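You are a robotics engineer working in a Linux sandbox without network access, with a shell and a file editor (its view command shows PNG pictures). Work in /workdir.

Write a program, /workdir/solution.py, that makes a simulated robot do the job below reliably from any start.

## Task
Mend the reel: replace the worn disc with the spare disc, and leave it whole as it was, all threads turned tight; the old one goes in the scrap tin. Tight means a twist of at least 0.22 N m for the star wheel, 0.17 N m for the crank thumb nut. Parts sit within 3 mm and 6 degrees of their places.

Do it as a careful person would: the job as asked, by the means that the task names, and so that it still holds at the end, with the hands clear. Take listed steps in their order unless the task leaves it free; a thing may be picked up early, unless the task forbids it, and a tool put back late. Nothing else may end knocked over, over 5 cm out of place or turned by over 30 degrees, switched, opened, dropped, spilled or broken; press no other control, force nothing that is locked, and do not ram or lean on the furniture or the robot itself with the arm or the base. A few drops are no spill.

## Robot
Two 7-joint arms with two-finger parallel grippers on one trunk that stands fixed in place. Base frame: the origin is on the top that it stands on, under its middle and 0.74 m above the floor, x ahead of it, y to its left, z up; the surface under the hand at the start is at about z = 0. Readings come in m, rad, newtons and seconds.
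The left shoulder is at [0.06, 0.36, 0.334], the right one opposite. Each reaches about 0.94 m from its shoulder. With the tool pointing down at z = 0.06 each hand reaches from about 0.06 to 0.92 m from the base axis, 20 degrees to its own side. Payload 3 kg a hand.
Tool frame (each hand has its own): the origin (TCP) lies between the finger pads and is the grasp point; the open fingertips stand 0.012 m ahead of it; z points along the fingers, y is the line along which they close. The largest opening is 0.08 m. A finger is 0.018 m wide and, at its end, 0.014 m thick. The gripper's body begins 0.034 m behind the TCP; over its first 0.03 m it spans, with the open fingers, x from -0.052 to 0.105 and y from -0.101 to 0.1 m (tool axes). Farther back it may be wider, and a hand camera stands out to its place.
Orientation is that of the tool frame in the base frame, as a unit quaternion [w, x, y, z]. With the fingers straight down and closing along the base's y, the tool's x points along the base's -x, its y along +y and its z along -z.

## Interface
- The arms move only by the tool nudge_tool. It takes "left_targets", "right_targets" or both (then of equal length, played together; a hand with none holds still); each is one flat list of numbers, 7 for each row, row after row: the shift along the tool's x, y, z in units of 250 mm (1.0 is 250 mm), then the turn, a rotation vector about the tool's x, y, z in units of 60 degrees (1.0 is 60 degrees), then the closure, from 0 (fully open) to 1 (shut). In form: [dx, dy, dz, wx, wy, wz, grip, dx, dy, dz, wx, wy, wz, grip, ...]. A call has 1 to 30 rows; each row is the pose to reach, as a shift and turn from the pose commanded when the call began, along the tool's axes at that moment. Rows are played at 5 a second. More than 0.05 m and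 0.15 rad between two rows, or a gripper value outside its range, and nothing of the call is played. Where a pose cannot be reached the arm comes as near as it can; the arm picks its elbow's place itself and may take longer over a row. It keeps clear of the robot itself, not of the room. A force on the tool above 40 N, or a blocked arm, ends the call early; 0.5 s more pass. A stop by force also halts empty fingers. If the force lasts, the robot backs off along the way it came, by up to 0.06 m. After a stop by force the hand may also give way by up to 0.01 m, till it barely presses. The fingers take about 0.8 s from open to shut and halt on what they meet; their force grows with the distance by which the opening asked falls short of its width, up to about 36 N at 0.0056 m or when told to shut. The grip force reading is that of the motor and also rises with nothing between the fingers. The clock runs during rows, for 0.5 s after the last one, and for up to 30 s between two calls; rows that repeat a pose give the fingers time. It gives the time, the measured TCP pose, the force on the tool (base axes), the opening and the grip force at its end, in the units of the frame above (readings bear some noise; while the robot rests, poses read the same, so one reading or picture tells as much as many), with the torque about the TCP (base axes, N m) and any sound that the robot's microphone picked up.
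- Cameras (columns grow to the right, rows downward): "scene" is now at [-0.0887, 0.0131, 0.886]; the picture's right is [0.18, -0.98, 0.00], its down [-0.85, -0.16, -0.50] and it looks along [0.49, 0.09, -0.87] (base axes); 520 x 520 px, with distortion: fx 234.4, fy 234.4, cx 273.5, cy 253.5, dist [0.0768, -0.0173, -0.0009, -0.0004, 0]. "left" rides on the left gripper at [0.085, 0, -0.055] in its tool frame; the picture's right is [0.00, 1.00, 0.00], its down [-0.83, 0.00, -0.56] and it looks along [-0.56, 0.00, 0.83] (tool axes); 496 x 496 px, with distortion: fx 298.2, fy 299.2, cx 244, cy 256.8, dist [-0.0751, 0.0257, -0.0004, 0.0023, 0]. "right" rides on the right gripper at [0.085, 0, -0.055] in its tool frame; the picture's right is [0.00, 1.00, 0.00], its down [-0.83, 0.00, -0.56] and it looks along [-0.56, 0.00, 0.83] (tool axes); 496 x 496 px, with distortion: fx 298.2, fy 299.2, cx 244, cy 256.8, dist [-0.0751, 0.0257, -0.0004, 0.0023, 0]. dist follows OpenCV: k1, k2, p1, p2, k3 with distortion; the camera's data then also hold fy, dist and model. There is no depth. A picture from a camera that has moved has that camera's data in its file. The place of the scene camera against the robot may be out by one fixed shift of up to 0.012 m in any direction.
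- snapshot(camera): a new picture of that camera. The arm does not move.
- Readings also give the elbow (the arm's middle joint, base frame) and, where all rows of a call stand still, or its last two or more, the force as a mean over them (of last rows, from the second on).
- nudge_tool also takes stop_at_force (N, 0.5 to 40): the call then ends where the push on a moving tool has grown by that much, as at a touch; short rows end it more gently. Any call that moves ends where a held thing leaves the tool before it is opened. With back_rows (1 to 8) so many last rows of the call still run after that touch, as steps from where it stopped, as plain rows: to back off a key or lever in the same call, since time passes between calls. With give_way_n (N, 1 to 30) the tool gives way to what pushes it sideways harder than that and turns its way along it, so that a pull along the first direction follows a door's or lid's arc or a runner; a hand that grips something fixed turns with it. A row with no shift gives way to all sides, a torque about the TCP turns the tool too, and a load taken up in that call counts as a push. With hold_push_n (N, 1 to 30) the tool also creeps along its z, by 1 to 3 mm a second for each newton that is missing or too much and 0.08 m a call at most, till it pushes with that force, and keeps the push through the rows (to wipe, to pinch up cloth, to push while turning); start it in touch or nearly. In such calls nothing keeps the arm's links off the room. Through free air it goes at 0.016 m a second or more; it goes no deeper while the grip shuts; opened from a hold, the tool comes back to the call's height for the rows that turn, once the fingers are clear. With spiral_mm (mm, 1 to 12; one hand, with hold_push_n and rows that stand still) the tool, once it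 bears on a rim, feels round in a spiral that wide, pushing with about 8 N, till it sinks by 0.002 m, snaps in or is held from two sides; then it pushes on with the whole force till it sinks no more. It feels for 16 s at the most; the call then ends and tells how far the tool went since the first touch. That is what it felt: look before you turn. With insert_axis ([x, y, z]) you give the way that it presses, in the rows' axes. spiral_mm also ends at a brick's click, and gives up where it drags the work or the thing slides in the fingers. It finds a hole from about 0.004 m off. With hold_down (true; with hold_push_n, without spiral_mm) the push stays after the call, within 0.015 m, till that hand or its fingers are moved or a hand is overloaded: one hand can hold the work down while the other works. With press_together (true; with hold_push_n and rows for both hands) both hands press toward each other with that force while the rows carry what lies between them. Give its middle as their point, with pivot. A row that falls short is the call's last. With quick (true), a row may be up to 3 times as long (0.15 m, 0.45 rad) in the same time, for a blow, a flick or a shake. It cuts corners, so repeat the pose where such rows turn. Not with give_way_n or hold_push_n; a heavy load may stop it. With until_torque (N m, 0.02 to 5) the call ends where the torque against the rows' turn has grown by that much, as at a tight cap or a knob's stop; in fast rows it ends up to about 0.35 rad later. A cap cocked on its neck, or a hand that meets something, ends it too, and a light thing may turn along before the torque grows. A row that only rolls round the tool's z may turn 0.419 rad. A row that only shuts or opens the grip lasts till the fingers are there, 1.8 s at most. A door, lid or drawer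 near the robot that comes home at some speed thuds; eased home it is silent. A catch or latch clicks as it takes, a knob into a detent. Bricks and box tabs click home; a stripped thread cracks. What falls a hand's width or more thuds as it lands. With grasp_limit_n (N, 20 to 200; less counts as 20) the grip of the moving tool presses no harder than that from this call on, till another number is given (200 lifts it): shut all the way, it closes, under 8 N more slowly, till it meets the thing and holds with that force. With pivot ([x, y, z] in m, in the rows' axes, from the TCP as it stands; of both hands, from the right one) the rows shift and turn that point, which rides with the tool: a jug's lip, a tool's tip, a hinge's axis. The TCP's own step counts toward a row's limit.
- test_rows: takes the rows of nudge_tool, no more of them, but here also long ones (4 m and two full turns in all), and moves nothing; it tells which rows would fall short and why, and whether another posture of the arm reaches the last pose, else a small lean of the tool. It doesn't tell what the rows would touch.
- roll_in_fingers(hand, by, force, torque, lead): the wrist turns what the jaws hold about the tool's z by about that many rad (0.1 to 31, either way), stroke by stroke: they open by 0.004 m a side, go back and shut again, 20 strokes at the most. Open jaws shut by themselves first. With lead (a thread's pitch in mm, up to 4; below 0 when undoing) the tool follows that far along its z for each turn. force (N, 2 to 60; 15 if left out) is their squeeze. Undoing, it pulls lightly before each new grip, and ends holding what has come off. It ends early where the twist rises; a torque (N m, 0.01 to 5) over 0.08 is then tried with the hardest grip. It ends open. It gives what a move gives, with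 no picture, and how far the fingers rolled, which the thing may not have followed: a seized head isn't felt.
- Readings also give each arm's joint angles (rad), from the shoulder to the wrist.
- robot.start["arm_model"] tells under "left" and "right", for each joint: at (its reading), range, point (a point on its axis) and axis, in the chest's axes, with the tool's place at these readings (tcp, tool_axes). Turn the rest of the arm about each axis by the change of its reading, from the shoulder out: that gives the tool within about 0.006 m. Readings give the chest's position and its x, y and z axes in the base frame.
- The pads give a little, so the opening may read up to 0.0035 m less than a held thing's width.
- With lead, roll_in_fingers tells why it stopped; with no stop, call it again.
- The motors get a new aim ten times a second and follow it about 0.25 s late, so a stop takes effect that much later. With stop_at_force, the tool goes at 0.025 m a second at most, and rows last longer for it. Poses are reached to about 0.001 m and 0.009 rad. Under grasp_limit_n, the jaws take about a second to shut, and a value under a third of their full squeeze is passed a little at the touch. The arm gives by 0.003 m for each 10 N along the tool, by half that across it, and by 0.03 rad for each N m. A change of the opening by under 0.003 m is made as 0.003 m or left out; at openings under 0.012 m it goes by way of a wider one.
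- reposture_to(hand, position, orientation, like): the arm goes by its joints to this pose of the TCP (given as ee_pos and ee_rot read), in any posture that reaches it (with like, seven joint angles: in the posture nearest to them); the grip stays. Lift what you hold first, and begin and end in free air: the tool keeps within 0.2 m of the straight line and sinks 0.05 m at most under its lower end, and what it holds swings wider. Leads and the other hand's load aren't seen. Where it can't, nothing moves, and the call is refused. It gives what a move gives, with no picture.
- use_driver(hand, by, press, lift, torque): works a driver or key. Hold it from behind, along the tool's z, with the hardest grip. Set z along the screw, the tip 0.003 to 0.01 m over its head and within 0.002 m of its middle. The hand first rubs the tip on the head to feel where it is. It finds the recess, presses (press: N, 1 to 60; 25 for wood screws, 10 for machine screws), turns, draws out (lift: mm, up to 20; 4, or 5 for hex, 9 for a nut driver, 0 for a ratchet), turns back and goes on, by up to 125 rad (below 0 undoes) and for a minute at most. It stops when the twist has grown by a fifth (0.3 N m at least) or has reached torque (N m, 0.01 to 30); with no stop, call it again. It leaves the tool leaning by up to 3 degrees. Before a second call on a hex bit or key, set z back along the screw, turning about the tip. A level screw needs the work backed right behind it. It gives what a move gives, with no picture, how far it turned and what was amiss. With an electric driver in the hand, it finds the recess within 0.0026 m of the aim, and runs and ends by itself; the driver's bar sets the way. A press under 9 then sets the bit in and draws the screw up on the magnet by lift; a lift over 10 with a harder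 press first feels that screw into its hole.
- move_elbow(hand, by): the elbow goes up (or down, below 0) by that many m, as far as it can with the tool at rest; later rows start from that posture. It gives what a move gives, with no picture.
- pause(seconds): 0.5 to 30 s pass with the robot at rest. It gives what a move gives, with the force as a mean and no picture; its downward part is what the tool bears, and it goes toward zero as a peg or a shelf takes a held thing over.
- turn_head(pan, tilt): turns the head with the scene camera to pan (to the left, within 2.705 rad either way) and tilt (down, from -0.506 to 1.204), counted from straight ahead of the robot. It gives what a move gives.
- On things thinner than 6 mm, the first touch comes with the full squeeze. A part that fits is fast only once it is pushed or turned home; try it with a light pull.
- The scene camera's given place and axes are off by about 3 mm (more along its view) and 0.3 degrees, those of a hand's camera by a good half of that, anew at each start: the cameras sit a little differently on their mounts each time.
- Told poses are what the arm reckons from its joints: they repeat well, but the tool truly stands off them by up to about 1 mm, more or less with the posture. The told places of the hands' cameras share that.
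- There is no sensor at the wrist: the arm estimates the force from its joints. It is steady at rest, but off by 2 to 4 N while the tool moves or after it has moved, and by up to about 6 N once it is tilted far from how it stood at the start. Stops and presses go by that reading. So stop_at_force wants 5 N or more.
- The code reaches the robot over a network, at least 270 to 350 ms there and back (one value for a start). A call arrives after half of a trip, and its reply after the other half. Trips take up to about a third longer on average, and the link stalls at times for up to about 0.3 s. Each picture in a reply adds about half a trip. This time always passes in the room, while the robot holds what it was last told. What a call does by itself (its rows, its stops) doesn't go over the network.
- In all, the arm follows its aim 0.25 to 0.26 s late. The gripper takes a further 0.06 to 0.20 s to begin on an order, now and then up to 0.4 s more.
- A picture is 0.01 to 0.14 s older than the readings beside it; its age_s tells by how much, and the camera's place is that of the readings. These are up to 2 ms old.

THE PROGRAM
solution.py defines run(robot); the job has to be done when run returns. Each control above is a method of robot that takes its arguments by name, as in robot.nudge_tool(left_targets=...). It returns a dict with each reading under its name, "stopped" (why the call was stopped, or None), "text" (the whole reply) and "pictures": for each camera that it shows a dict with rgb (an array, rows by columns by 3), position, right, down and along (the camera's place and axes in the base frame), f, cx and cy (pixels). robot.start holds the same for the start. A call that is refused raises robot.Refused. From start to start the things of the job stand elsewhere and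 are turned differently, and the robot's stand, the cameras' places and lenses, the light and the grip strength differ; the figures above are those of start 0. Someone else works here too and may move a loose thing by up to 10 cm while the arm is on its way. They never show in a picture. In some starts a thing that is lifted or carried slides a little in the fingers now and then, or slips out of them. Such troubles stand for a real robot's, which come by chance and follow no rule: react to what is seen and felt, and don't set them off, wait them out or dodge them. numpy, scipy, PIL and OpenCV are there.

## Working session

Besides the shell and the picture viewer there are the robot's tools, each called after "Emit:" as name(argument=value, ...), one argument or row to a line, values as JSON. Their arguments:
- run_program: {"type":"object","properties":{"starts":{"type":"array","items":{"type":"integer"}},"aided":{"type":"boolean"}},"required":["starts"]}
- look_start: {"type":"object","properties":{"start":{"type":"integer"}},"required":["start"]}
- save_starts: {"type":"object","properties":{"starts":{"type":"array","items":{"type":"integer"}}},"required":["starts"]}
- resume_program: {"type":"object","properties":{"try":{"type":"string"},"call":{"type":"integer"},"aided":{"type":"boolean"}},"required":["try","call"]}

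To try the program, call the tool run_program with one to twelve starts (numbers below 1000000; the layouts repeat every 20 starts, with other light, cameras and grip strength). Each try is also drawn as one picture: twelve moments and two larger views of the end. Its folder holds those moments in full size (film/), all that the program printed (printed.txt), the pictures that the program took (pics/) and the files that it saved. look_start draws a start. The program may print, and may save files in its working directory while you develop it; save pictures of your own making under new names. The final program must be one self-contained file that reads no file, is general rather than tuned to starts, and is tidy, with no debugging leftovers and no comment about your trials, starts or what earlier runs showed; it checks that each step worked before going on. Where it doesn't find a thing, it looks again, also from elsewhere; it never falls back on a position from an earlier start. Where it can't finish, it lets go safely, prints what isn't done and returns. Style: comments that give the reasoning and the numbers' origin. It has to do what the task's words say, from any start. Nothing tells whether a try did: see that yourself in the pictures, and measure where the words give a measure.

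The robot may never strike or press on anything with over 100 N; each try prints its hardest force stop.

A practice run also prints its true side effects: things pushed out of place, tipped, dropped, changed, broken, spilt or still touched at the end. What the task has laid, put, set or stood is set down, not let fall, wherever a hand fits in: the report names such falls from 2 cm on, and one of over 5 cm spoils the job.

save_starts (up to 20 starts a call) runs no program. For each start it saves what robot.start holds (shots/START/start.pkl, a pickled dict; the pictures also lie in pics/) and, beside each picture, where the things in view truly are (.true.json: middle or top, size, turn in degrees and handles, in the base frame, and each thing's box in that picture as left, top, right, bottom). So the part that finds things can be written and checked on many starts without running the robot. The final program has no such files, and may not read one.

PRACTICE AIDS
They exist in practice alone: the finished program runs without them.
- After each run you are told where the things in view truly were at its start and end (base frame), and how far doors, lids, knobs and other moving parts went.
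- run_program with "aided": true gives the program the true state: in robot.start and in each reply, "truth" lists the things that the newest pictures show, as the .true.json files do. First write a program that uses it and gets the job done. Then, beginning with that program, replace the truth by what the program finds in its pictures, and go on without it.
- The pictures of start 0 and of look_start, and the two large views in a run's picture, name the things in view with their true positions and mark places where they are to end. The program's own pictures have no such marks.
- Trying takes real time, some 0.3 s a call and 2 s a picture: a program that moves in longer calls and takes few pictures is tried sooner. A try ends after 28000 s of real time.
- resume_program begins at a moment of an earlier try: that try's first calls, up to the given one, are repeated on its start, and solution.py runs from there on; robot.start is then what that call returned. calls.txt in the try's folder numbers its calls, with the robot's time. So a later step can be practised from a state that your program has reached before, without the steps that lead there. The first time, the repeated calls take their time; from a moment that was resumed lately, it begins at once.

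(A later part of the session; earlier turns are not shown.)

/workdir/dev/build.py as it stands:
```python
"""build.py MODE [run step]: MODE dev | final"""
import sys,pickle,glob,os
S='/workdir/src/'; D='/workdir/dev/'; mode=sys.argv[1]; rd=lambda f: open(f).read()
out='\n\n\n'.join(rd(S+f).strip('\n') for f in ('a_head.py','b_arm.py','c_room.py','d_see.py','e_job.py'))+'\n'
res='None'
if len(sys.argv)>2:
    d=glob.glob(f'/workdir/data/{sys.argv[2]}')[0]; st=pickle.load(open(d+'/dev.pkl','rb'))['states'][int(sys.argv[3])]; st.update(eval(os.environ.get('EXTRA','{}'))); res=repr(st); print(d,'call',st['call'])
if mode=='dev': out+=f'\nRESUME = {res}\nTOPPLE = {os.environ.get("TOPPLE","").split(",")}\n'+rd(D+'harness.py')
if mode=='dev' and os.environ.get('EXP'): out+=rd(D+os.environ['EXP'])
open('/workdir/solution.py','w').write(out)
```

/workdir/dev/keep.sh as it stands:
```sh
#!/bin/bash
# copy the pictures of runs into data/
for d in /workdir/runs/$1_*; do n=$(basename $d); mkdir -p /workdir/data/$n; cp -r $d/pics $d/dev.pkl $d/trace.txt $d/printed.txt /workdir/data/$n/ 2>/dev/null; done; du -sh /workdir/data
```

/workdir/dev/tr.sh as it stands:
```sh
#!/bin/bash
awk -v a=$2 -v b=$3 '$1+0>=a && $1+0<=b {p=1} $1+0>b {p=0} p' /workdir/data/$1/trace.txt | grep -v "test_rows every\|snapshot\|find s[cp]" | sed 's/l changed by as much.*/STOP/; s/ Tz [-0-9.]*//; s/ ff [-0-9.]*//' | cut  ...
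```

```bash
cd /workdir; cat src/d_see.py
```

```text
# ---------------------------------------------------------------------------------------------
# Seeing. Steel mirrors whatever is round it and the light changes, so things are found by their
# outlines. Each is drawn as a few convex bodies, given by their corners.

def level(outline, z):
    return np.c_[outline, np.full(len(outline), z)] * MM


def mark(outline, z):
    """A line on a face; it is drawn a hair above it, so that the face does not hide it."""
    return [level(outline, z + 0.2)]


def prism(outline, bottom, top):
    return [np.vstack([level(outline, bottom), level(outline, top)]), level(outline, top + 0.1)]


def ring(radius, x=0, y=0):
    return circle(x, y, radius, 36)


def turned(profile, x=0, y=0):
    """A body from the lathe, by its (radius, height) pairs."""
    return [np.vstack([level(ring(radius, x, y), z) for radius, z in profile])]


def rounded(x, y, radius):
    return cv2.convexHull(np.vstack([circle(a, b, radius) for a, b in
                                     box(radius - x, x - radius, radius - y, y - radius)]).astype(np.float32))[:, 0]


def mirrored(half):
    return np.array(half + [(x, -y) for x, y in half[::-1] if y], float)


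TIN_WALLS = replace(TIN, name='walls of the tin')
NUT_BORE = replace(NUT, name='bore of the upturned nut')
NUT_SHAPE = turned([(11.5, 0), (13, 11.5), (11.5, 14), (7, 16)])
STAR_ARMS = [body @ spin(a).T for a in range(0, 360, 72)
             for body in prism(mirrored([(8, 5), (26, 3), (27, 1.5)]), 0, 9)]
STAR_HUB = prism(ring(11.5), 0, 11) + mark(ring(5.3), 11)
SHAPES = {
    NUT: NUT_SHAPE,
    NUT_BORE: mark(ring(2.7), 16.1),
    CRANK: prism(mirrored([(-41, 0), (-34, 9), (-6, 11), (9, 11), (61, 7), (65, 0)]), 0, 8.7)
    + mark(box(-3.5, 3.5, -3.5, 3.5), 8.7)
    + turned([(9.7, 9), (9.7, 18.5), (6, 23)], -31) + mark(ring(6, -31), 23)
    + turned([(8.5, 9), (10.5, 26), (9.3, 36), (6.5, 39)], 52.8),
    STAR: STAR_ARMS + STAR_HUB,
    SLEEVE: prism(ring(8.5), 0, 16) + mark(ring(5.3), 16),
    COVER: prism(ring(27.5), 0, 25.5) + prism(ring(12.5), 25.5, 36.5) + mark(ring(5.3), 36.5),
    PLATE: prism(ring(22.8), 0, 7.3) + prism(ring(10.3), 7.3, 16) + mark(ring(5.3), 16),
    WORN: prism(ring(22.8), 0, 8.8) + mark(ring(5.5), 8.8),
    SPARE: prism(ring(22.6), 0, 9.2) + mark(ring(5.5), 9.2),
    TIN: mark(rounded(54, 44, 10), 27),
    TIN_WALLS: [body for outline, top in TIN.solids for body in prism(outline, 0, top)],
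    REEL: mark(box(-74, 74, -44, 116), 12) + prism(box(-42, 42, 75, 97), 12, 81)
    + prism(ring(51, 0, 16), 20, 89) + [body + NUT.seat * UP for body in NUT_SHAPE],
    LEAFLET: [np.vstack([level(box(-210, 210, -96.5, 96.5), 0), level(box(-210, 210, 56, 58), 265)])],
}


def fallen(how, part, shape, grip, release, period):
    """A part that has fallen over, as a thing of its own."""
    corners = np.vstack(shape) / MM
    solid = cv2.convexHull(corners[:, :2].astype(np.float32))[:, 0], corners[:, 2].max()
    thing = Thing(f'{how} {part.name}', [solid], grip=grip, period=period, upright=part, release=release)
    SHAPES[thing] = shape
    return thing


def on_side(part, point, width, side=1, period=360):
    """The origin is under this point on the axis of a round stretch, `width` across, and x points to
    the part's top. From one lean to the other the hand brings it to 20 degrees off upright."""
    axes = np.array([[0, side, 0], [0, 0, side], [1, 0, 0]])
    shape = [(body - point) @ axes + width / 2 * UP for body in SHAPES[part] if np.ptp(body[:, 2])]
    grip = Grip((0, 0, max(width / 2, LEANING_PADS)), width, width + 0.015, LEAN, 180)
    return fallen('fallen', part, shape, grip, grip.varied(BACK_LEAN), period)


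def upturned(part, shape, at, width, tilt=85, height=0.055):
    """A flat part needs 110 degrees for the same, which brings the hand nearly level, 55 mm up. A
    tall one would roll away from there, so it is first laid on its side, with less lean and lower."""
    grip = Grip(at, width, width + 0.015, BACK_LEAN)
    return fallen('upturned', part, shape, grip, replace(grip, at=height * UP, tilt=tilt), part.period)


# The poses other than upright in which parts come to rest. The crank has two sides and is taken by
# its knob, the star by two of its tips.
FALLEN_SLEEVE = on_side(SLEEVE, 0.008 * UP, 0.017, period=180)
ON_SIDE = [FALLEN_SLEEVE, on_side(NUT, 0.008 * UP, 0.025), on_side(COVER, 0.013 * UP, 0.055),
           *(on_side(CRANK, np.array([0.0528, 0, 0.026]), 0.021, side) for side in (1, -1))]
UPTURNED = {thing.upright: thing for thing in (
    upturned(STAR, [arm + 2 * MM * UP for arm in STAR_ARMS] + STAR_HUB, (0.008, 0, 0.013), 0.052),
    upturned(PLATE, prism(ring(22.8), 8.7, 16) + mark(ring(5.3), 16), (0, 0, 0.013), 0.045),
    upturned(COVER, prism(ring(27.5), 11, 36.5) + mark(ring(24.5), 36.5), (0, 0, 0.024), 0.055, 60, 0.029),
    upturned(NUT, [0.016 * UP - NUT_SHAPE[0], *mark(ring(11.5), 16), *SHAPES[NUT_BORE]],
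             (0, 0, 0.013), 0.024, LEAN, 0.015))}
FALLEN = [*ON_SIDE, *UPTURNED.values()]
# The sleeve is as long as it is thick; only the gleam along it tells which way it lies.
SHAPES[FALLEN_SLEEVE] += [level(np.array([(-6, y), (6, y)]), 17.2) for y in (-2.5, 2.5)]
# Some things are full of lines, but only their outlines part grey or brass from wood. This is the
# weight that edges in colour get for them against edges in brightness.
BY_COLOUR = {TIN: 1.0, LEAFLET: 0.5, FALLEN_SLEEVE: 0.7}
# A finger in tool axes, counted from its pad's face: the pad, and the shank that leans outward.
FINGER = [prism(box(-9, 9, 0, 14), -6, 12)[0],
          np.vstack([level(box(-9, 9, 5, 15), -6), level(box(-10, 10, 16, 29), -34)])]
# The four edges of the black pad that the camera sees against something brighter, end to end.
PAD_EDGES = MM * np.array([[(6.67, -0.16, 10.89), (7.75, 9.69, 10.17)], [(7.75, 9.69, 10.17), (8.09, 9.46, -5.32)],
                           [(8.59, 8.07, -5.80), (-8.70, 8.08, -5.75)], [(-8.70, 8.08, -5.75), (-9.19, 0.25, -5.32)]])
# The round things have like outlines, so in a search their colour must fit as well: bounds on how
# much brighter, and how much redder, each is than the wood round it (in logarithms).
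COLOURS = {SPARE: ((-0.04, 9), (-0.1, 9)), WORN: ((-9, -0.02), (-0.5, 9)), PLATE: ((-0.35, 9), (-9, -0.15)),
           COVER: ((-9, 9), (-9, -0.4)), NUT: ((-9, 9), (-0.6, -0.05)), SLEEVE: ((-9, 9), (0.05, 9)),
           TIN: ((-9, 9), (-9, -0.25))}
FOUND = 0.25    # an outline scores 0.3 to 0.7 on its thing, and under 0.22 on grain and shadows


def bodies_of(thing, place):
    turn = spin(place.yaw).T
    return [body @ turn + place.at for body in SHAPES[thing]]


def on_both_fingers(points, p, axes, opening):
    return [p + (points + [0, opening / 2, 0]) * [1, side, 1] @ axes.T for side in (-1, 1)]


def doubled_across(ways):
    """What edge_field holds on edges that run these ways."""
    x, y = ways.T
    return np.c_[y * y - x * x, -2 * x * y].astype(np.float32)


def edge_field(tone, faint):
    """Each edge as its direction doubled, so that dark on bright and bright on dark are alike, and
    scaled to 1 on its crest, so that all count the same if they change by over `faint` a pixel."""
    dx, dy = (np.atleast_3d(cv2.Sobel(tone, cv2.CV_32F, *order)) / 8 for order in ((1, 0), (0, 1)))
    xx, yy, xy = (dx * dx).mean(2), (dy * dy).mean(2), (dx * dy).mean(2)
    return np.dstack([xx - yy, 2 * xy]) / (cv2.dilate(xx + yy, np.ones((5, 5))) + faint ** 2)[..., None]


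class View:
    """A picture without its distortion, and the edges in it."""

    def __init__(self, picture, shift=0.0):
        self.eye = np.array(picture['position']) + shift
        self.axes = np.c_[picture['right'], picture['down'], picture['along']]
        self.focus = np.array([picture['f'], picture['fy']])
        self.middle = np.array([picture['cx'], picture['cy']])
        lens = np.r_[np.c_[np.diag(self.focus), self.middle], [[0, 0, 1]]], np.array(picture['dist'], float)
        self.rgb = cv2.undistort(picture['rgb'], *lens)
        self.open = cv2.erode(cv2.undistort(np.ones(self.rgb.shape[:2], np.uint8), *lens), np.ones((5, 5)),
                              borderValue=0)
        # In logarithms, light and colour cast only add a constant.
        self.tone = np.log(cv2.GaussianBlur(self.rgb.astype(np.float32), (0, 0), 0.9) + 15)
        self.warmth = cv2.GaussianBlur(self.tone[..., 0] - self.tone[..., 2], (0, 0), 0.8)
        self.edges = edge_field(self.tone, 0.025)
        self.warmth_edges = edge_field(self.warmth, 0.03)

    def project(self, points):
        local = (points - self.eye) @ self.axes
        return (local[..., :2] / np.maximum(local[..., 2:], 0.01) * self.focus + self.middle).astype(np.float32)

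    def pixel_size(self, point):
        return np.linalg.norm(point - self.eye) / self.focus[0]

    def mask(self, bodies):
        mask = np.zeros_like(self.open)
        for body in bodies:
            if ((body - self.eye) @ self.axes[:, 2]).min() > 0.01:
                cv2.fillConvexPoly(mask, cv2.convexHull(np.rint(self.project(body)).astype(np.int32)), 1)
        return mask

    def without(self, bodies):
        """The same picture with these bodies blanked out."""
        view = copy(self)
        view.open = self.open * (1 - cv2.dilate(self.mask(bodies), np.ones((5, 5))))
        return view

    def colour(self, bodies):
        """How much brighter and redder the bodies are than their surroundings."""
        inside = self.mask(bodies)
        around = cv2.dilate(inside, np.ones((31, 31))) - cv2.dilate(inside, np.ones((9, 9)))
        return [np.median(image[inside * self.open > 0]) - np.median(image[around * self.open > 0])
                for image in (self.tone.mean(2), self.warmth)]

    def outline(self, bodies, spacing=3.0):
        """Points along the outlines, and their doubled directions in the picture. Seen from above,
        a body hides whatever is within it and not higher."""
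        hulls, points, ways, owners = [], [], [], []
        for owner, body in enumerate(bodies):
            pixels = self.project(body)
            order = cv2.convexHull(pixels, returnPoints=False).ravel()
            order = np.r_[order, order[0]]
            sides = np.diff(pixels[order], axis=0)
            lengths = np.linalg.norm(sides, axis=1) + 1e-6
            hulls.append((pixels[order[:-1]], sides / lengths[:, None], body[:, 2].max()))
            run = np.r_[0, np.cumsum(lengths)]
            stops = np.arange(spacing / 2, run[-1], spacing)
            side = np.searchsorted(run, stops) - 1
            # Equal steps in the picture are equal steps in inverse depth.
            depth = (body[order] - self.eye) @ self.axes[:, 2]
            share = (stops - run[side]) / lengths[side]
            share = share * depth[side] / (share * depth[side] + (1 - share) * depth[side + 1])
            points.append(body[order[side]] + share[:, None] * np.diff(body[order], axis=0)[side])
            ways.append(hulls[-1][1][side])
            owners += [owner] * len(stops)
        points, ways, owners = np.vstack(points), np.vstack(ways), np.array(owners)
        pixels, shown = self.project(points), np.ones(len(points), bool)
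        for owner, (corners, sides, top) in enumerate(hulls):
            inward = sides @ [[0, 1], [-1, 0]]
            inside = (pixels @ inward.T - (corners * inward).sum(1)).min(1) > -0.7
            shown &= ~(inside & (points[:, 2] < top + 1e-5) & (owners != owner))
        return points[shown], doubled_across(ways[shown])

    def field(self, thing, blur):
        """The edges to match a thing against, and as a third layer what is in sight."""
        share = BY_COLOUR.get(thing, 0.0)
        edges = (share * self.warmth_edges + (1 - share) * self.edges) * self.open[..., None]
        field = np.dstack([edges, self.open])
        return cv2.GaussianBlur(field, (0, 0), blur) if blur else field


def sample(image, pixels):
    return cv2.remap(image, pixels, None, cv2.INTER_LINEAR)


def steps(reach, step):
    return np.linspace(-reach, reach, 2 * int(np.ceil(reach / step)) + 1)


def radius_of(thing):
    return np.linalg.norm(np.vstack(SHAPES[thing])[:, :2], axis=1).max()


def agreement(field, pixels, doubled, needed):
    """For each row of pixels, how well the edges there run the right way, from -1 to 1. A scrap of
    an outline fits anywhere, so the score falls off if less than the share `needed` is in sight."""
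    found = sample(field, pixels)
    return (found[..., :2] * doubled).sum((1, 2)) / np.maximum(found[..., 2].sum(1), needed * len(doubled))


def best_match(view, field, thing, guess, reach, turn, step, needed):
    """Try a grid of places, `step` apart; the best, with its score."""
    shifts = np.array([(x, y, 0) for x in steps(reach, step) for y in steps(reach, step)])
    best = -1.0, guess
    for yaw in guess.yaw + steps(min(turn, thing.period / 2), np.degrees(1.5 * step / radius_of(thing))):
        points, doubled = view.outline(bodies_of(thing, Place(guess.at, yaw)))
        scores = agreement(field, view.project(points + shifts[:, None]), doubled, needed)
        if scores.max() > best[0]:
            best = float(scores.max()), Place(guess.at + shifts[scores.argmax()], yaw)
    return best


def match(view, thing, guess, reach, turn, needed=0.35):
    """From coarse to fine, each pass within a step and a half of the one before."""
    for blur in (2.0, 1.0, 0.0):
        step = max(blur, 0.3) * view.pixel_size(guess.at)
        score, guess = best_match(view, view.field(thing, blur), thing, guess, reach, turn, step, needed)
        reach, turn = 1.5 * step, np.degrees(2 * step / radius_of(thing))
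    return score, guess


def find(view, thing, guess, reach, turn, least=FOUND):
    """The thing's place within `reach` and `turn` of a guess, or None."""
    score, place = match(view, thing, guess, reach, turn)
    return place if score > least else None


def candidates(view, thing, spots, reach):
    """Search for the whole outline round each of these spots; the best few, as (score, place)."""
    field = view.field(thing, 2.0)
    rough = [best_match(view, field, thing, Place(spot), reach, 180, 2 * view.pixel_size(spot), 0.9)
             for spot in spots]
    fine = [match(view, thing, place, 3 * view.pixel_size(place.at), 6, 0.9)
            for _, place in sorted(rough, key=itemgetter(0), reverse=True)[:5]]
    return sorted(fine, key=itemgetter(0), reverse=True)


def tinted_spots(view, thing):
    """Where the reel or the sleeve may be: under the three patches that are most like the one's blue
    side plate or the other's brass, in colour, width and height."""
    tint, cells, height = {REEL: (-1, 12, 0.089), SLEEVE: (1, 3, 0.012)}[thing]
    spots = grid((0.14, 0.9375), (-0.45, 0.46), 0.005, height).reshape(160, -1, 3)
    pixels = view.project(spots)
    likeness = tint * (sample(view.warmth, pixels) - np.median(view.warmth)) * sample(view.open, pixels)
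    likeness = cv2.blur(likeness, (cells, cells))
    for _ in range(3):
        best = spots.reshape(-1, 3)[likeness.argmax()]
        yield best * [1, 1, 0]
        likeness[np.linalg.norm(spots - best, axis=2) < 0.01 * cells] = -1


def likeliest(view, thing, spots, reach, least):
    """The best fit of a thing round these spots, standing or fallen, as (pose, place); or None."""
    fits = [(score, pose, place) for pose in (thing, *(lying for lying in FALLEN if lying.upright is thing))
            for score, place in candidates(view, pose, spots, reach) if score > least]
    for score, pose, place in sorted(fits, key=itemgetter(0), reverse=True):
        glaring = pose is SLEEVE and score > 0.65   # which pales its top, but makes the outline certain
        if glaring or all(low < value < high for (low, high), value in
                          zip(COLOURS.get(thing, ()), view.colour(bodies_of(pose, place)))):
            return pose, place
    return None


def find_anywhere(view, thing):
    """The likeliest place of a thing on the part of the bench that is in the picture, or None."""
    if thing in (REEL, SLEEVE):
        spots, reach = list(tinted_spots(view, thing)), min(thing.radius, 0.04)
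    elif thing is LEAFLET:
        spots, reach = grid((0.25, 0.9), (-0.4, 0.45), 0.2), 0.1
    else:   # up to 37 degrees from straight down, where little is hidden
        spots, reach = grid((0.12, 0.97), (-0.42, 0.45), 0.06), 0.03
        spots = spots[np.linalg.norm((spots - view.eye)[:, :2], axis=1) < 0.75 * view.eye[2]]
    # Somewhere in a whole picture a plain outline scores up to 0.37 by chance, an intricate one 0.2.
    # The sleeve's is faint from afar, but little else has its colour.
    least = {REEL: 0.28, CRANK: 0.28, STAR: 0.28, SLEEVE: 0.22}.get(thing, 0.38)
    fit = likeliest(view, thing, spots, reach, least)
    return fit and fit[1]


def camera_shift(view, p, axes, opening):
    """How the camera sits off its told place, in tool axes, judged by where it sees the pads. It
    may be 5 mm off, and this tells it to 0.3 mm. None if the pads do not stand out."""
    along = np.linspace(0.12, 0.88, 10)[:, None, None]
    edges = np.hstack(on_both_fingers(PAD_EDGES[:, 0] * (1 - along) + PAD_EDGES[:, 1] * along, p, axes, opening))
    ways = view.project(edges[-1]) - view.project(edges[0])
    doubled = np.tile(doubled_across(ways / np.linalg.norm(ways, axis=1)[:, None]), (len(along), 1))
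    shift = np.zeros(3)
    for reach, step, blur in ((7, 0.6, 2.0), (1.2, 0.2, 1.0), (0.5, 0.1, 0.0)):
        shifts = shift + np.stack(np.meshgrid(*[steps(reach, step) * MM] * 3), -1).reshape(-1, 3)
        pixels = view.project(edges.reshape(-1, 3) - (shifts @ axes.T)[:, None])
        scores = agreement(view.field(None, blur), pixels, doubled, 1.0)
        shift = shifts[scores.argmax()]
    return shift if scores.max() > 0.45 else None
```

Emit:
resume_program(
  try="055_start200",
  call=430,
  aided=true,
)

```text
start 200: the program ran to its end; ended at 2222 s after 497 calls; force stops 0; side effects: none; picture: runs/056_start200/film.png
truly, at the start (base frame, m): spare disc middle [0.291, -0.066, 0.005], turned 71.0 degrees; drag cover middle [0.352, 0.1, 0.115], turned -90.0 degrees; reel crank middle [0.352, 0.087, 0.18], turned -90.0 degrees; star wheel middle [0.352, 0.098, 0.154], turned -90.0 degrees; crank thumb nut middle [0.352, 0.1, 0.177], turned -90.0 degrees; troll scrap top [0.417, -0.176, 0.004], turned -106.0 degrees; scrap tin middle [0.417, -0.176, 0.014], turned -106.0 degrees; leaflet middle [0.576, 0.19, 0.133], turned -92.0 degrees
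truly, at the end (base frame, m): drag cover middle [0.352, 0.099, 0.115], turned -93.0 degrees; spacer sleeve middle [0.352, 0.1, 0.141], turned -153.0 degrees; reel crank middle [0.352, 0.086, 0.18], turned -90.0 degrees; star wheel middle [0.351, 0.102, 0.154], turned 124.0 degrees; crank thumb nut middle [0.352, 0.1, 0.177], turned -16.0 degrees; worn disc middle [0.415, -0.177, 0.009], turned 142.0 degrees; troll scrap top [0.417, -0.176, 0.004], turned -106.0 degrees; scrap tin middle [0.417, -0.176, 0.014], turned -106.0 degrees; leaflet middle [0.576, 0.19, 0.133], turned -92.0 degrees
n cover c25 t1122 sp0'] call 34
    likeliest cover snap 7 z 0.48 [[0.24, 0.19], [0.34, 0.3], [0.31, 0.23]]  true [ 0.597 -0.081 -0.003]
    likeliest fallen cover snap 8 z 0.48 [[0.26, 0.26], [0.54, 0.3], [0.29, 0.29]] [-0.62 -0.71] err [4.3 1.3 3. ] 87.0 tilt 102
    likeliest fallen cover snap 9 z 0.31 [[0.21], [0.36], [0.24]] [-0.55 -0.76] err [-0.2 -1.4  3. ] 91.2 tilt 102
  recovered 52 {'drag cover': ([0.597, -0.081, 0.028], 102), 'reel crank': ([0.426, -0.027, 0.025], 7)}
Setback: the fallen cover had to be brought into the open
  at ['14 stand_up fallen cover c52 t1190 sp0'] call 70
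  recovered 78 {'drag cover': ([0.564, -0.253, 0.028], 102), 'reel crank': ([0.426, -0.027, 0.025], 7)}
Setback: the fingers met something over the fallen cover
  at ['15 stand_up fallen cover c78 t1247 sp0'] call 85
  recovered 93 {'drag cover': ([0.564, -0.253, 0.028], 102), 'reel crank': ([0.426, -0.027, 0.025], 7)}
    likeliest cover snap 25 z 0.48 [[0.61, 0.26], [0.31, 0.29], [0.55, 0.26]] [-0.44 -0.71] err [-0.5 -1.5  0. ] -0.0 tilt 0
    likeliest cover snap 26 z 0.30 [[0.61], [0.21], [0.39]] [-0.23 -0.62] err [ 0.7 -0.7  0. ] -0.0 tilt 0
  twist star wheel 0.87 to seat 0 call 255
The star wheel is tight at 0.87 N m.
Setback: the crank had to be brought into the open
  at ['20 fit crank c258 t1655 sp0'] call 268
    likeliest crank snap 45 z 0.49 [[0.57, 0.42], [0.36, 0.31], [0.32, 0.32]] [ 0.48 -0.34] err [ 2.3 -0.5  0. ] -0.7 tilt 0
    likeliest crank snap 46 z 0.30 [[0.62], [0.29], [0.28]] [ 0.59 -0.36] err [ 1.1 -0.5  0. ] -0.2 tilt 0
  recovered 283 {}
Setback: the crank had to be brought into the open
  at ['21 fit crank c283 t1737 sp0'] call 293
    likeliest crank snap 49 z 0.48 [[0.57, 0.57], [0.31, 0.3], [0.3, 0.27]] [ 0.46 -0.35] err [2.  0.8 0. ] -0.3 tilt 0
    likeliest crank snap 50 z 0.30 [[0.64], [0.26], [0.19]] [ 0.58 -0.38] err [1.1 0.1 0. ] -0.4 tilt 0
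  recovered 308 {}
Setback: the crank had to be brought into the open
  at ['22 fit crank c308 t1841 sp0'] call 326
  recovered 334 {}
  twist thumb nut 0.27 to seat 0 call 474
  twist thumb nut 0.27 to seat 0 call 479
  twist thumb nut 0.29 to seat 0 call 484
The thumb nut is tight at 0.29 N m.
The reel is mended, and the worn disc is in the tin.
END ['25 None None c488 t2208 sp1'] calls 497 t 2221.7 cpu 251 elbow y -0.5279 shaft [352.27  99.58] low {'scrap tin': 0.51, 'crank': 0.34, 'sleeve': 0.3, 'thumb nut': 0.55, 'star wheel': 0.4, 'fallen cover': 0.26, 'cover': 0.43, 'worn disc': 0.82}
```

```bash
cd /workdir/dev; ./keep.sh 056; python build.py final; head -20 ../data/056_start200/printed.txt; ./tr.sh 056_start200 1 125 | cut -c1-165
```

```text
2.6G	/workdir/data
Setback: the fallen cover had to be brought into the open
  at ['12 stand_up fallen cover c1 t1064 sp0'] call 10
    likeliest fallen cover snap 3 z 0.48 [[0.25, 0.2], [0.45, 0.32], [0.28, 0.22]] [-0.59 -0.68] err [ 6.   1.7 11. ] 89.9 tilt 90
    likeliest fallen cover snap 4 z 0.30 [[0.21], [0.47], [0.21]] [-0.57 -0.75] err [ 4.   0.8 11. ] 90.3 tilt 90
  recovered 25 {'drag cover': ([0.594, -0.058, 0.028], 90), 'reel crank': ([0.426, -0.027, 0.025], 7)}
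Setback: the fallen cover had to be brought into the open
  at ['13 stand_up fallen cover c25 t1122 sp0'] call 34
    likeliest cover snap 7 z 0.48 [[0.24, 0.19], [0.34, 0.3], [0.31, 0.23]]  true [ 0.597 -0.081 -0.003]
    likeliest fallen cover snap 8 z 0.48 [[0.26, 0.26], [0.54, 0.3], [0.29, 0.29]] [-0.62 -0.71] err [4.3 1.3 3. ] 87.0 tilt 102
    likeliest fallen cover snap 9 z 0.31 [[0.21], [0.36], [0.24]] [-0.55 -0.76] err [-0.2 -1.4  3. ] 91.2 tilt 102
  recovered 52 {'drag cover': ([0.597, -0.081, 0.028], 102), 'reel crank': ([0.426, -0.027, 0.025], 7)}
Setback: the fallen cover had to be brought into the open
  at ['14 stand_up fallen cover c52 t1190 sp0'] call 70
  recovered 78 {'drag cover': ([0.564, -0.253, 0.028], 102), 'reel crank': ([0.426, -0.027, 0.025], 7)}
Setback: the fingers met something over the fallen cover
  at ['15 stand_up fallen cover c78 t1247 sp0'] call 85
  recovered 93 {'drag cover': ([0.564, -0.253, 0.028], 102), 'reel crank': ([0.426, -0.027, 0.025], 7)}
    likeliest cover snap 25 z 0.48 [[0.61, 0.26], [0.31, 0.29], [0.55, 0.26]] [-0.44 -0.71] err [-0.5 -1.5  0. ] -0.0 tilt 0
    likeliest cover snap 26 z 0.30 [[0.61], [0.21], [0.39]] [-0.23 -0.62] err [ 0.7 -0.7  0. ] -0.0 tilt 0
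  twist star wheel 0.87 to seat 0 call 255
1 t1064 <module>/move p 591.7 -83.5 207.0 h 90.2 F 1.9 2.2 1.4 w 69.7  
STEP 12 stand_up fallen cover c1 t1064 sp0 shaft [352.25  99.5 ]
2 t1068 go_over/swing/rise/move p 591.4 -83.2 340.1 h 90.2 F 1.2 -2.3 2.3 w 69.7 q 0.34 0.06 0.01 2.06 0.71 0.93 1.51  
3 t1070 pick_up/draw_out/go_over/swing/swing p 592.1 -48.7 340.1 h 90.2 F 0.1 0.8 0.9 w 69.7 q 0.28 0.12 0.03 2.09 1.31 1.04 1.08  
5 t1072 get/pick_up/draw_out/jaws p 592.1 -48.8 339.5 h 90.2 F 0.5 -0.6 0.2 w 0.0  
6 t1074 get/pick_up/draw_out/move p 591.3 -49.3 78.6 h 90.2 F 1.8 -1.7 -0.2 w 0.0  
7 t1077 get/pick_up/draw_out/feel p 591.8 -48.4 67.2 h 90.2 F 1.0 -1.1 1.2 w 0.0 STOP
8 t1082 stand_up/get/pick_up/draw_out/push p 602.4 -107.6 57.1 h 90.2 F 0.6 -3.1 0.6 w 0.0  
9 t1086 get/pick_up/draw_out/feel p 602.5 -107.9 106.1 h 90.1 F 1.2 -1.6 0.3 w 0.0  
10 t1088 get/pick_up/draw_out/jaws p 602.7 -107.8 106.1 h 90.2 F 0.7 -1.0 1.4 w 79.8  
TROUBLE the fallen cover had to be brought into the open
11 t1092 recover/recover/get_clear/feel p 602.7 -107.4 166.1 h 90.2 F 0.2 -0.6 1.6 w 79.8  
12 t1094 go_over/swing/rise/move p 603.1 -107.1 339.6 h 90.0 F 2.4 -0.3 -0.4 w 79.8 q 0.20 0.12 -0.01 2.09 1.26 1.15 1.04  
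13 t1097 look_down/look_from/go_over/swing/swing p 452.1 -156.9 346.7 h 210.1 F 3.5 -0.2 3.4 w 79.8 q 0.35 0.05 0.15 1.93 -0.03 1.75 -0.03  
    find crank snap 1 score 0.46 moved [0.4 2.2] -0.6 err [1.8 4.9 0. ] 0.3 tilt 7
    find sleeve snap 1 score 0.34 moved [-0.5  1.1] 0.0 err [ 0.  -0.9  0. ] -0.0 tilt 0
16 t1101 look_down/look_from/go_over/swing/swing p 299.4 198.8 346.6 h 179.9 F 2.8 2.6 1.7 w 79.8 q 0.99 0.36 0.02 1.55 0.49 1.57 0.92  
    find thumb nut snap 2 score 0.66 moved [ 0.  -0.4] 0.0 err [ 1.3 -1.7  0. ] -0.0 tilt 0
    find star wheel snap 2 score 0.58 moved [ 0.  -0.5] 0.0 err [ 1.4 -2.   0. ] 0.2 tilt 0
19 t1106 look_down/look_from/go_over/swing/swing p 572.0 -11.9 386.9 h -60.0 F 2.4 2.0 0.6 w 79.8 q 0.77 0.26 -0.00 1.63 -0.58 1.44 -1.19  
    likeliest fallen cover snap 3 z 0.48 [[0.25, 0.2], [0.45, 0.32], [0.28, 0.22]] [-0.59 -0.68] err [ 6.   1.7 11. ] 89.9 tilt 90
22 t1120 look_down/look_from/go_over/swing/swing p 600.0 -96.3 339.6 h 89.9 F 1.1 -0.7 2.0 w 79.8 q 0.44 0.08 -0.12 2.04 0.72 0.95 1.49  
24 t1122 search/look_down/look_from/move p 599.3 -96.0 206.5 h 90.0 F 1.0 1.1 1.3 w 79.8  
    likeliest fallen cover snap 4 z 0.30 [[0.21], [0.47], [0.21]] [-0.57 -0.75] err [ 4.   0.8 11. ] 90.3 tilt 90
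STEP 13 stand_up fallen cover c25 t1122 sp0 shaft [352.25  99.5 ]
26 t1127 go_over/swing/rise/move p 600.0 -96.2 339.8 h 89.9 F -0.8 0.2 2.7 w 79.8 q 0.34 0.08 -0.01 2.04 0.71 0.95 1.50  
27 t1129 pick_up/draw_out/go_over/swing/swing p 599.9 -59.1 340.1 h 130.1 F 1.0 -0.8 3.3 w 79.8 q 0.21 0.48 0.01 1.53 0.91 1.73 0.95  
29 t1131 get/pick_up/draw_out/jaws p 599.9 -59.1 339.9 h 130.0 F 1.0 -0.9 3.2 w 0.0  
30 t1134 get/pick_up/draw_out/move p 599.8 -60.1 79.1 h 130.1 F 2.7 -0.9 1.2 w 0.0  
31 t1137 get/pick_up/draw_out/feel p 600.3 -59.0 67.7 h 130.0 F 2.0 0.4 3.6 w 0.0 STOP
32 t1142 stand_up/get/pick_up/draw_out/push p 609.0 -118.5 62.6 h 130.0 F 1.0 0.4 1.4 w 0.0  
33 t1145 get/pick_up/draw_out/feel p 609.7 -118.4 112.7 h 130.2 F 0.8 -0.5 1.0 w 0.0  
34 t1147 get/pick_up/draw_out/jaws p 609.6 -118.3 112.7 h 130.0 F 1.6 -0.7 2.2 w 80.1  
TROUBLE the fallen cover had to be brought into the open
35 t1151 recover/recover/get_clear/feel p 609.1 -118.4 172.9 h 130.0 F 1.9 0.2 1.4 w 80.1  
36 t1153 go_over/swing/rise/move p 609.2 -118.8 340.5 h 130.0 F 3.1 -1.1 1.9 w 80.1 q 0.12 0.48 0.01 1.53 0.87 1.80 0.90  
37 t1156 look_down/look_from/go_over/swing/swing p 452.2 -156.9 346.4 h 209.8 F 3.6 0.4 2.6 w 80.1 q 0.39 0.05 0.09 1.93 -0.02 1.75 -0.03  
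    find crank snap 5 score 0.43 moved [ 0.  -0.8] -0.6 err [1.8 4.1 0. ] -0.2 tilt 7
    find sleeve snap 5 score 0.37 moved [0.5 1. ] 0.0 err [0.5 0.1 0. ] -0.0 tilt 0
40 t1159 look_down/look_from/go_over/swing/swing p 299.9 198.3 347.0 h 180.2 F 1.3 0.5 1.6 w 80.1 q 0.97 0.37 0.04 1.54 0.48 1.58 0.92  
    find thumb nut snap 6 score 0.66 moved [0.  0.4] 0.0 err [ 1.3 -1.3  0. ] -0.0 tilt 0
    find star wheel snap 6 score 0.57 moved [0.  0.5] 0.0 err [ 1.4 -1.5  0. ] 0.2 tilt 0
43 t1165 look_down/look_from/go_over/swing/swing p 578.0 -23.4 386.9 h -59.9 F 2.5 2.1 2.0 w 80.1 q 0.74 0.25 0.00 1.64 -0.58 1.42 -1.21  
    likeliest cover snap 7 z 0.48 [[0.24, 0.19], [0.34, 0.3], [0.31, 0.23]]  true [ 0.597 -0.081 -0.003]
46 t1174 look_down/look_from/go_over/swing/swing p 500.1 34.5 387.1 h -59.9 F 3.0 3.1 2.9 w 80.1 q 0.84 0.22 0.08 1.67 -0.56 1.51 -1.07  
    likeliest fallen cover snap 8 z 0.48 [[0.26, 0.26], [0.54, 0.3], [0.29, 0.29]] [-0.62 -0.71] err [4.3 1.3 3. ] 87.0 tilt 102
49 t1188 look_down/look_from/go_over/swing/swing p 621.5 -114.3 339.8 h 120.1 F 2.3 -0.3 1.4 w 80.1 q 0.26 0.28 -0.01 1.71 0.58 1.37 1.11  
51 t1190 search/look_down/look_from/move p 621.1 -114.4 207.0 h 120.2 F 2.0 0.5 2.8 w 80.1  
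    likeliest fallen cover snap 9 z 0.31 [[0.21], [0.36], [0.24]] [-0.55 -0.76] err [-0.2 -1.4  3. ] 91.2 tilt 102
STEP 14 stand_up fallen cover c52 t1190 sp0 shaft [352.25  99.5 ]
53 t1193 go_over/swing/rise/move p 620.8 -114.3 340.1 h 120.1 F 2.4 -0.1 2.7 w 80.1 q 0.25 0.28 0.00 1.71 0.58 1.37 1.11  
54 t1198 pick_up/fish_out/go_over/swing/swing p 597.2 -83.0 340.0 h -69.9 F 2.4 0.4 2.8 w 80.1 q 0.34 0.16 0.08 1.86 0.22 1.12 -1.59  
56 t1199 get/pick_up/fish_out/jaws p 597.1 -83.0 340.1 h -69.9 F 2.4 0.4 3.0 w 69.9  
57 t1202 get/pick_up/fish_out/move p 597.1 -83.2 80.5 h -69.9 F 3.1 -0.7 2.8 w 69.9  
58 t1209 get/pick_up/fish_out/feel p 597.3 -82.8 36.5 h -69.9 F 2.2 0.3 3.2 w 69.9  
59 t1210 get/pick_up/fish_out/feel p 597.1 -82.9 30.6 h -69.9 F 2.3 0.4 3.5 w 69.9  
60 t1212 get/pick_up/fish_out/jaws p 597.1 -82.9 30.6 h -69.9 F 2.3 0.5 3.5 w 23.4  
61 t1213 pick_up/fish_out/close_on/jaws p 597.1 -82.9 30.6 h -69.9 F 2.1 0.4 3.5 w 23.4  
62 t1216 get/pick_up/fish_out/feel p 596.8 -82.8 70.4 h -69.9 F -0.3 0.6 2.6 w 23.4  
64 t1222 set_down/go_over/glide/glide p 560.4 -260.1 75.0 h -32.5 F 2.0 -1.0 2.0 w 21.8  
65 t1224 set_down/go_over/glide/glide/swing p 560.5 -260.0 75.0 h -32.5 F 2.0 -1.1 2.1 w 21.8 q 0.10 0.41 0.07 2.24 0.18 0.66 -2.57  
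66 t1225 pick_up/fish_out/set_down/move p 560.5 -260.0 75.0 h -32.5 F 2.0 -1.0 2.1 w 21.8  
67 t1229 fish_out/set_down/lower/touch_down p 561.2 -260.4 31.1 h -32.5 F 3.0 0.3 2.6 w 21.6 STOP
68 t1230 fish_out/set_down/let_go/jaws p 560.2 -260.4 30.8 h -32.3 F 3.2 -0.6 1.9 w 70.2  
69 t1232 pick_up/fish_out/set_down/move p 560.6 -260.5 81.1 h -32.5 F 2.5 0.7 2.5 w 70.2  
    find fallen cover snap 10 score 0.29 moved [3.1 5.5] 3.4 err [-0.2 -1.5  3. ] 97.2 tilt 102
TROUBLE the fallen cover had to be brought into the open
71 t1236 recover/recover/get_clear/feel p 560.4 -260.0 140.9 h -32.5 F 2.1 0.5 2.8 w 70.2  
72 t1239 go_over/swing/rise/move p 560.3 -260.3 339.8 h -32.5 F 2.5 0.7 0.4 w 70.2 q 0.06 -0.03 0.09 2.05 0.14 1.28 -2.48  
73 t1243 look_down/look_from/go_over/swing/swing p 451.9 -156.0 346.4 h 210.1 F 4.4 1.3 4.4 w 70.2 q 0.25 0.06 0.25 1.93 -0.03 1.75 -0.02  
    find crank snap 11 score 0.50 moved [-0.4 -1.2] 1.1 err [1.4 2.9 0. ] 0.9 tilt 7
    find sleeve snap 11 score 0.30 moved [-0.4 -1.2] 0.0 err [ 0.1 -1.1  0. ] -0.0 tilt 0
    find fallen cover snap 11 score 0.44 moved [4.8 2.6] -16.2 err [4.6 1.1 3. ] 81.0 tilt 102
76 t1247 look_down/look_from/go_over/swing/swing p 300.1 198.8 346.7 h 180.2 F 0.8 0.4 2.7 w 70.2 q 0.98 0.37 0.03 1.55 0.48 1.57 0.92  
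    find thumb nut snap 12 score 0.66 moved [0.4 0. ] 0.0 err [ 1.8 -1.3  0. ] -0.0 tilt 0
    find star wheel snap 12 score 0.60 moved [0. 0.] 0.0 err [ 1.4 -1.5  0. ] 0.2 tilt 0
STEP 15 stand_up fallen cover c78 t1247 sp0 shaft [352.25  99.5 ]
79 t1252 get/pick_up/go_over/swing/swing p 568.4 -252.2 339.6 h 227.0 F 2.4 1.1 1.5 w 70.2 q 0.21 -0.09 0.00 2.15 0.00 1.08 -0.62  
81 t1253 stand_up/get/pick_up/jaws p 568.6 -251.9 339.7 h 227.0 F 2.5 1.2 1.5 w 70.2  
82 t1256 stand_up/get/pick_up/move p 568.8 -252.2 80.4 h 227.0 F 3.8 1.3 1.7 w 70.2  
    find fallen cover snap 13 score 0.36 moved [-2.9  0.3] 6.8 err [1.7 1.4 3. ] 87.8 tilt 102
84 t1258 stand_up/get/pick_up/steer p 566.0 -251.7 65.3 h 233.7 F 3.9 0.9 5.0 w 70.2  
85 t1260 stand_up/get/pick_up/feel p 565.7 -251.9 41.0 h 233.6 F 0.4 1.6 2.6 w 70.2 STOP
TROUBLE the fingers met something over the fallen cover
86 t1264 recover/recover/get_clear/feel p 565.4 -252.0 101.4 h 233.6 F 2.3 1.6 2.5 w 70.2  
87 t1266 go_over/swing/rise/move p 565.5 -251.6 340.5 h 233.6 F 3.5 0.3 2.2 w 70.2 q 0.15 -0.10 0.06 2.16 0.01 1.08 -0.73  
88 t1268 look_down/look_from/go_over/swing/swing p 452.4 -156.0 346.7 h 209.8 F 2.9 0.6 5.2 w 70.2 q 0.29 0.06 0.21 1.93 -0.03 1.75 -0.02  
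    find crank snap 14 score 0.45 moved [0.  0.5] -0.6 err [1.4 3.4 0. ] 0.3 tilt 7
    find sleeve snap 14 score 0.32 moved [0. 0.] 0.0 err [ 0.1 -1.1  0. ] -0.0 tilt 0
    find fallen cover snap 14 score 0.44 moved [ 3.  -0.4] -6.3 err [4.7 1.  3. ] 81.5 tilt 102
91 t1272 look_down/look_from/go_over/swing/swing p 299.6 198.8 347.1 h 180.0 F 3.2 1.1 3.1 w 70.2 q 0.99 0.36 0.02 1.55 0.48 1.57 0.92  
    find thumb nut snap 15 score 0.65 moved [-0.4  0. ] 0.0 err [ 1.4 -1.3  0. ] -0.0 tilt 0
    find star wheel snap 15 score 0.57 moved [0. 0.] 0.0 err [ 1.4 -1.5  0. ] 0.2 tilt 0
STEP 16 stand_up fallen cover c93 t1272 sp0 shaft [352.25  99.5 ]
94 t1277 get/pick_up/go_over/swing/swing p 568.5 -252.2 340.3 h 227.5 F -0.4 0.8 3.6 w 70.2 q 0.23 -0.09 -0.02 2.15 0.00 1.08 -0.62  
96 t1278 stand_up/get/pick_up/jaws p 568.6 -251.7 340.2 h 227.4 F -0.4 0.8 3.6 w 70.2  
97 t1281 stand_up/get/pick_up/move p 569.0 -252.2 80.0 h 227.4 F 2.6 0.6 2.2 w 70.2  
    find fallen cover snap 16 score 0.37 moved [-2.7  0.5] 7.6 err [2.  1.5 3. ] 89.1 tilt 102
99 t1283 stand_up/get/pick_up/steer p 565.8 -251.4 65.1 h 235.1 F 1.4 2.7 2.6 w 70.2  
100 t1285 stand_up/get/pick_up/feel p 566.3 -251.7 30.7 h 235.1 F 2.1 2.0 2.0 w 70.2  
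    find fallen cover snap 17 score 0.38 moved [2.7 5.6] 4.5 err [4.6 7.2 3. ] 93.5 tilt 102
102 t1288 get/pick_up/close_on/jaws p 566.3 -251.7 30.9 h 235.0 F 2.0 1.9 2.2 w 54.1  
104 t1290 stand_up/get/pick_up/move p 565.8 -251.5 70.2 h 235.0 F 2.6 0.2 3.4 w 54.1  
106 t1298 set_down/go_over/glide/glide p 565.7 -240.2 76.5 h -0.3 F 2.3 1.0 3.0 w 54.1  
107 t1299 set_down/go_over/glide/glide/swing p 565.6 -240.2 76.5 h -0.3 F 2.3 0.9 3.0 w 54.1 q -0.26 0.43 0.45 2.31 -0.41 0.48 -2.62  
108 t1300 stand_up/get/set_down/move p 565.6 -240.2 76.4 h -0.3 F 2.3 1.0 3.0 w 54.1  
109 t1304 get/set_down/lower/touch_down p 565.8 -239.8 30.8 h -0.3 F 2.4 1.3 1.4 w 54.1 STOP
110 t1306 get/set_down/let_go/jaws p 565.7 -239.8 30.8 h -0.3 F 2.2 1.2 1.3 w 70.2  
111 t1307 stand_up/get/set_down/move p 565.4 -240.1 80.6 h 0.2 F 1.7 0.3 3.4 w 70.2  
    find fallen cover snap 19 score 0.39 moved [6.3 0.3] 1.4 err [-2.5  0.5  3. ] 91.1 tilt 102
113 t1310 go_over/swing/rise/move p 564.9 -240.0 339.3 h 0.2 F 2.9 1.2 3.0 w 70.2 q -0.41 -0.11 0.62 2.15 0.07 1.08 -2.97  
114 t1316 get/pick_up/go_over/swing/swing p 568.8 -239.5 340.1 h 181.1 F 1.2 0.9 2.8 w 70.2 q 0.17 0.45 0.01 1.42 0.13 2.04 0.17  
116 t1317 stand_up/get/pick_up/jaws p 568.7 -239.4 340.0 h 181.3 F 1.1 0.9 2.8 w 70.2  
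117 t1320 stand_up/get/pick_up/move p 568.2 -239.5 79.2 h 181.4 F 1.0 1.0 3.2 w 70.2  
    find fallen cover snap 20 score 0.26 moved [ 1.5 -0.9] -1.9 err [-1.  -0.4  3. ] 89.1 tilt 102
119 t1322 stand_up/get/pick_up/steer p 569.8 -240.7 64.7 h 179.1 F 0.3 -0.3 4.6 w 70.2  
120 t1324 stand_up/get/pick_up/feel p 570.5 -240.9 29.7 h 179.2 F 2.2 1.1 3.0 w 70.2  
    find fallen cover snap 21 score 0.27 moved [1.1 0.6] 1.6 err [0.1 0.2 3. ] 90.7 tilt 102
122 t1327 get/pick_up/close_on/jaws p 570.4 -240.9 29.6 h 179.2 F 2.1 1.0 3.2 w 54.6  
124 t1329 stand_up/get/pick_up/move p 570.2 -240.7 69.8 h 179.2 F 0.9 0.9 2.7 w 54.6  
```

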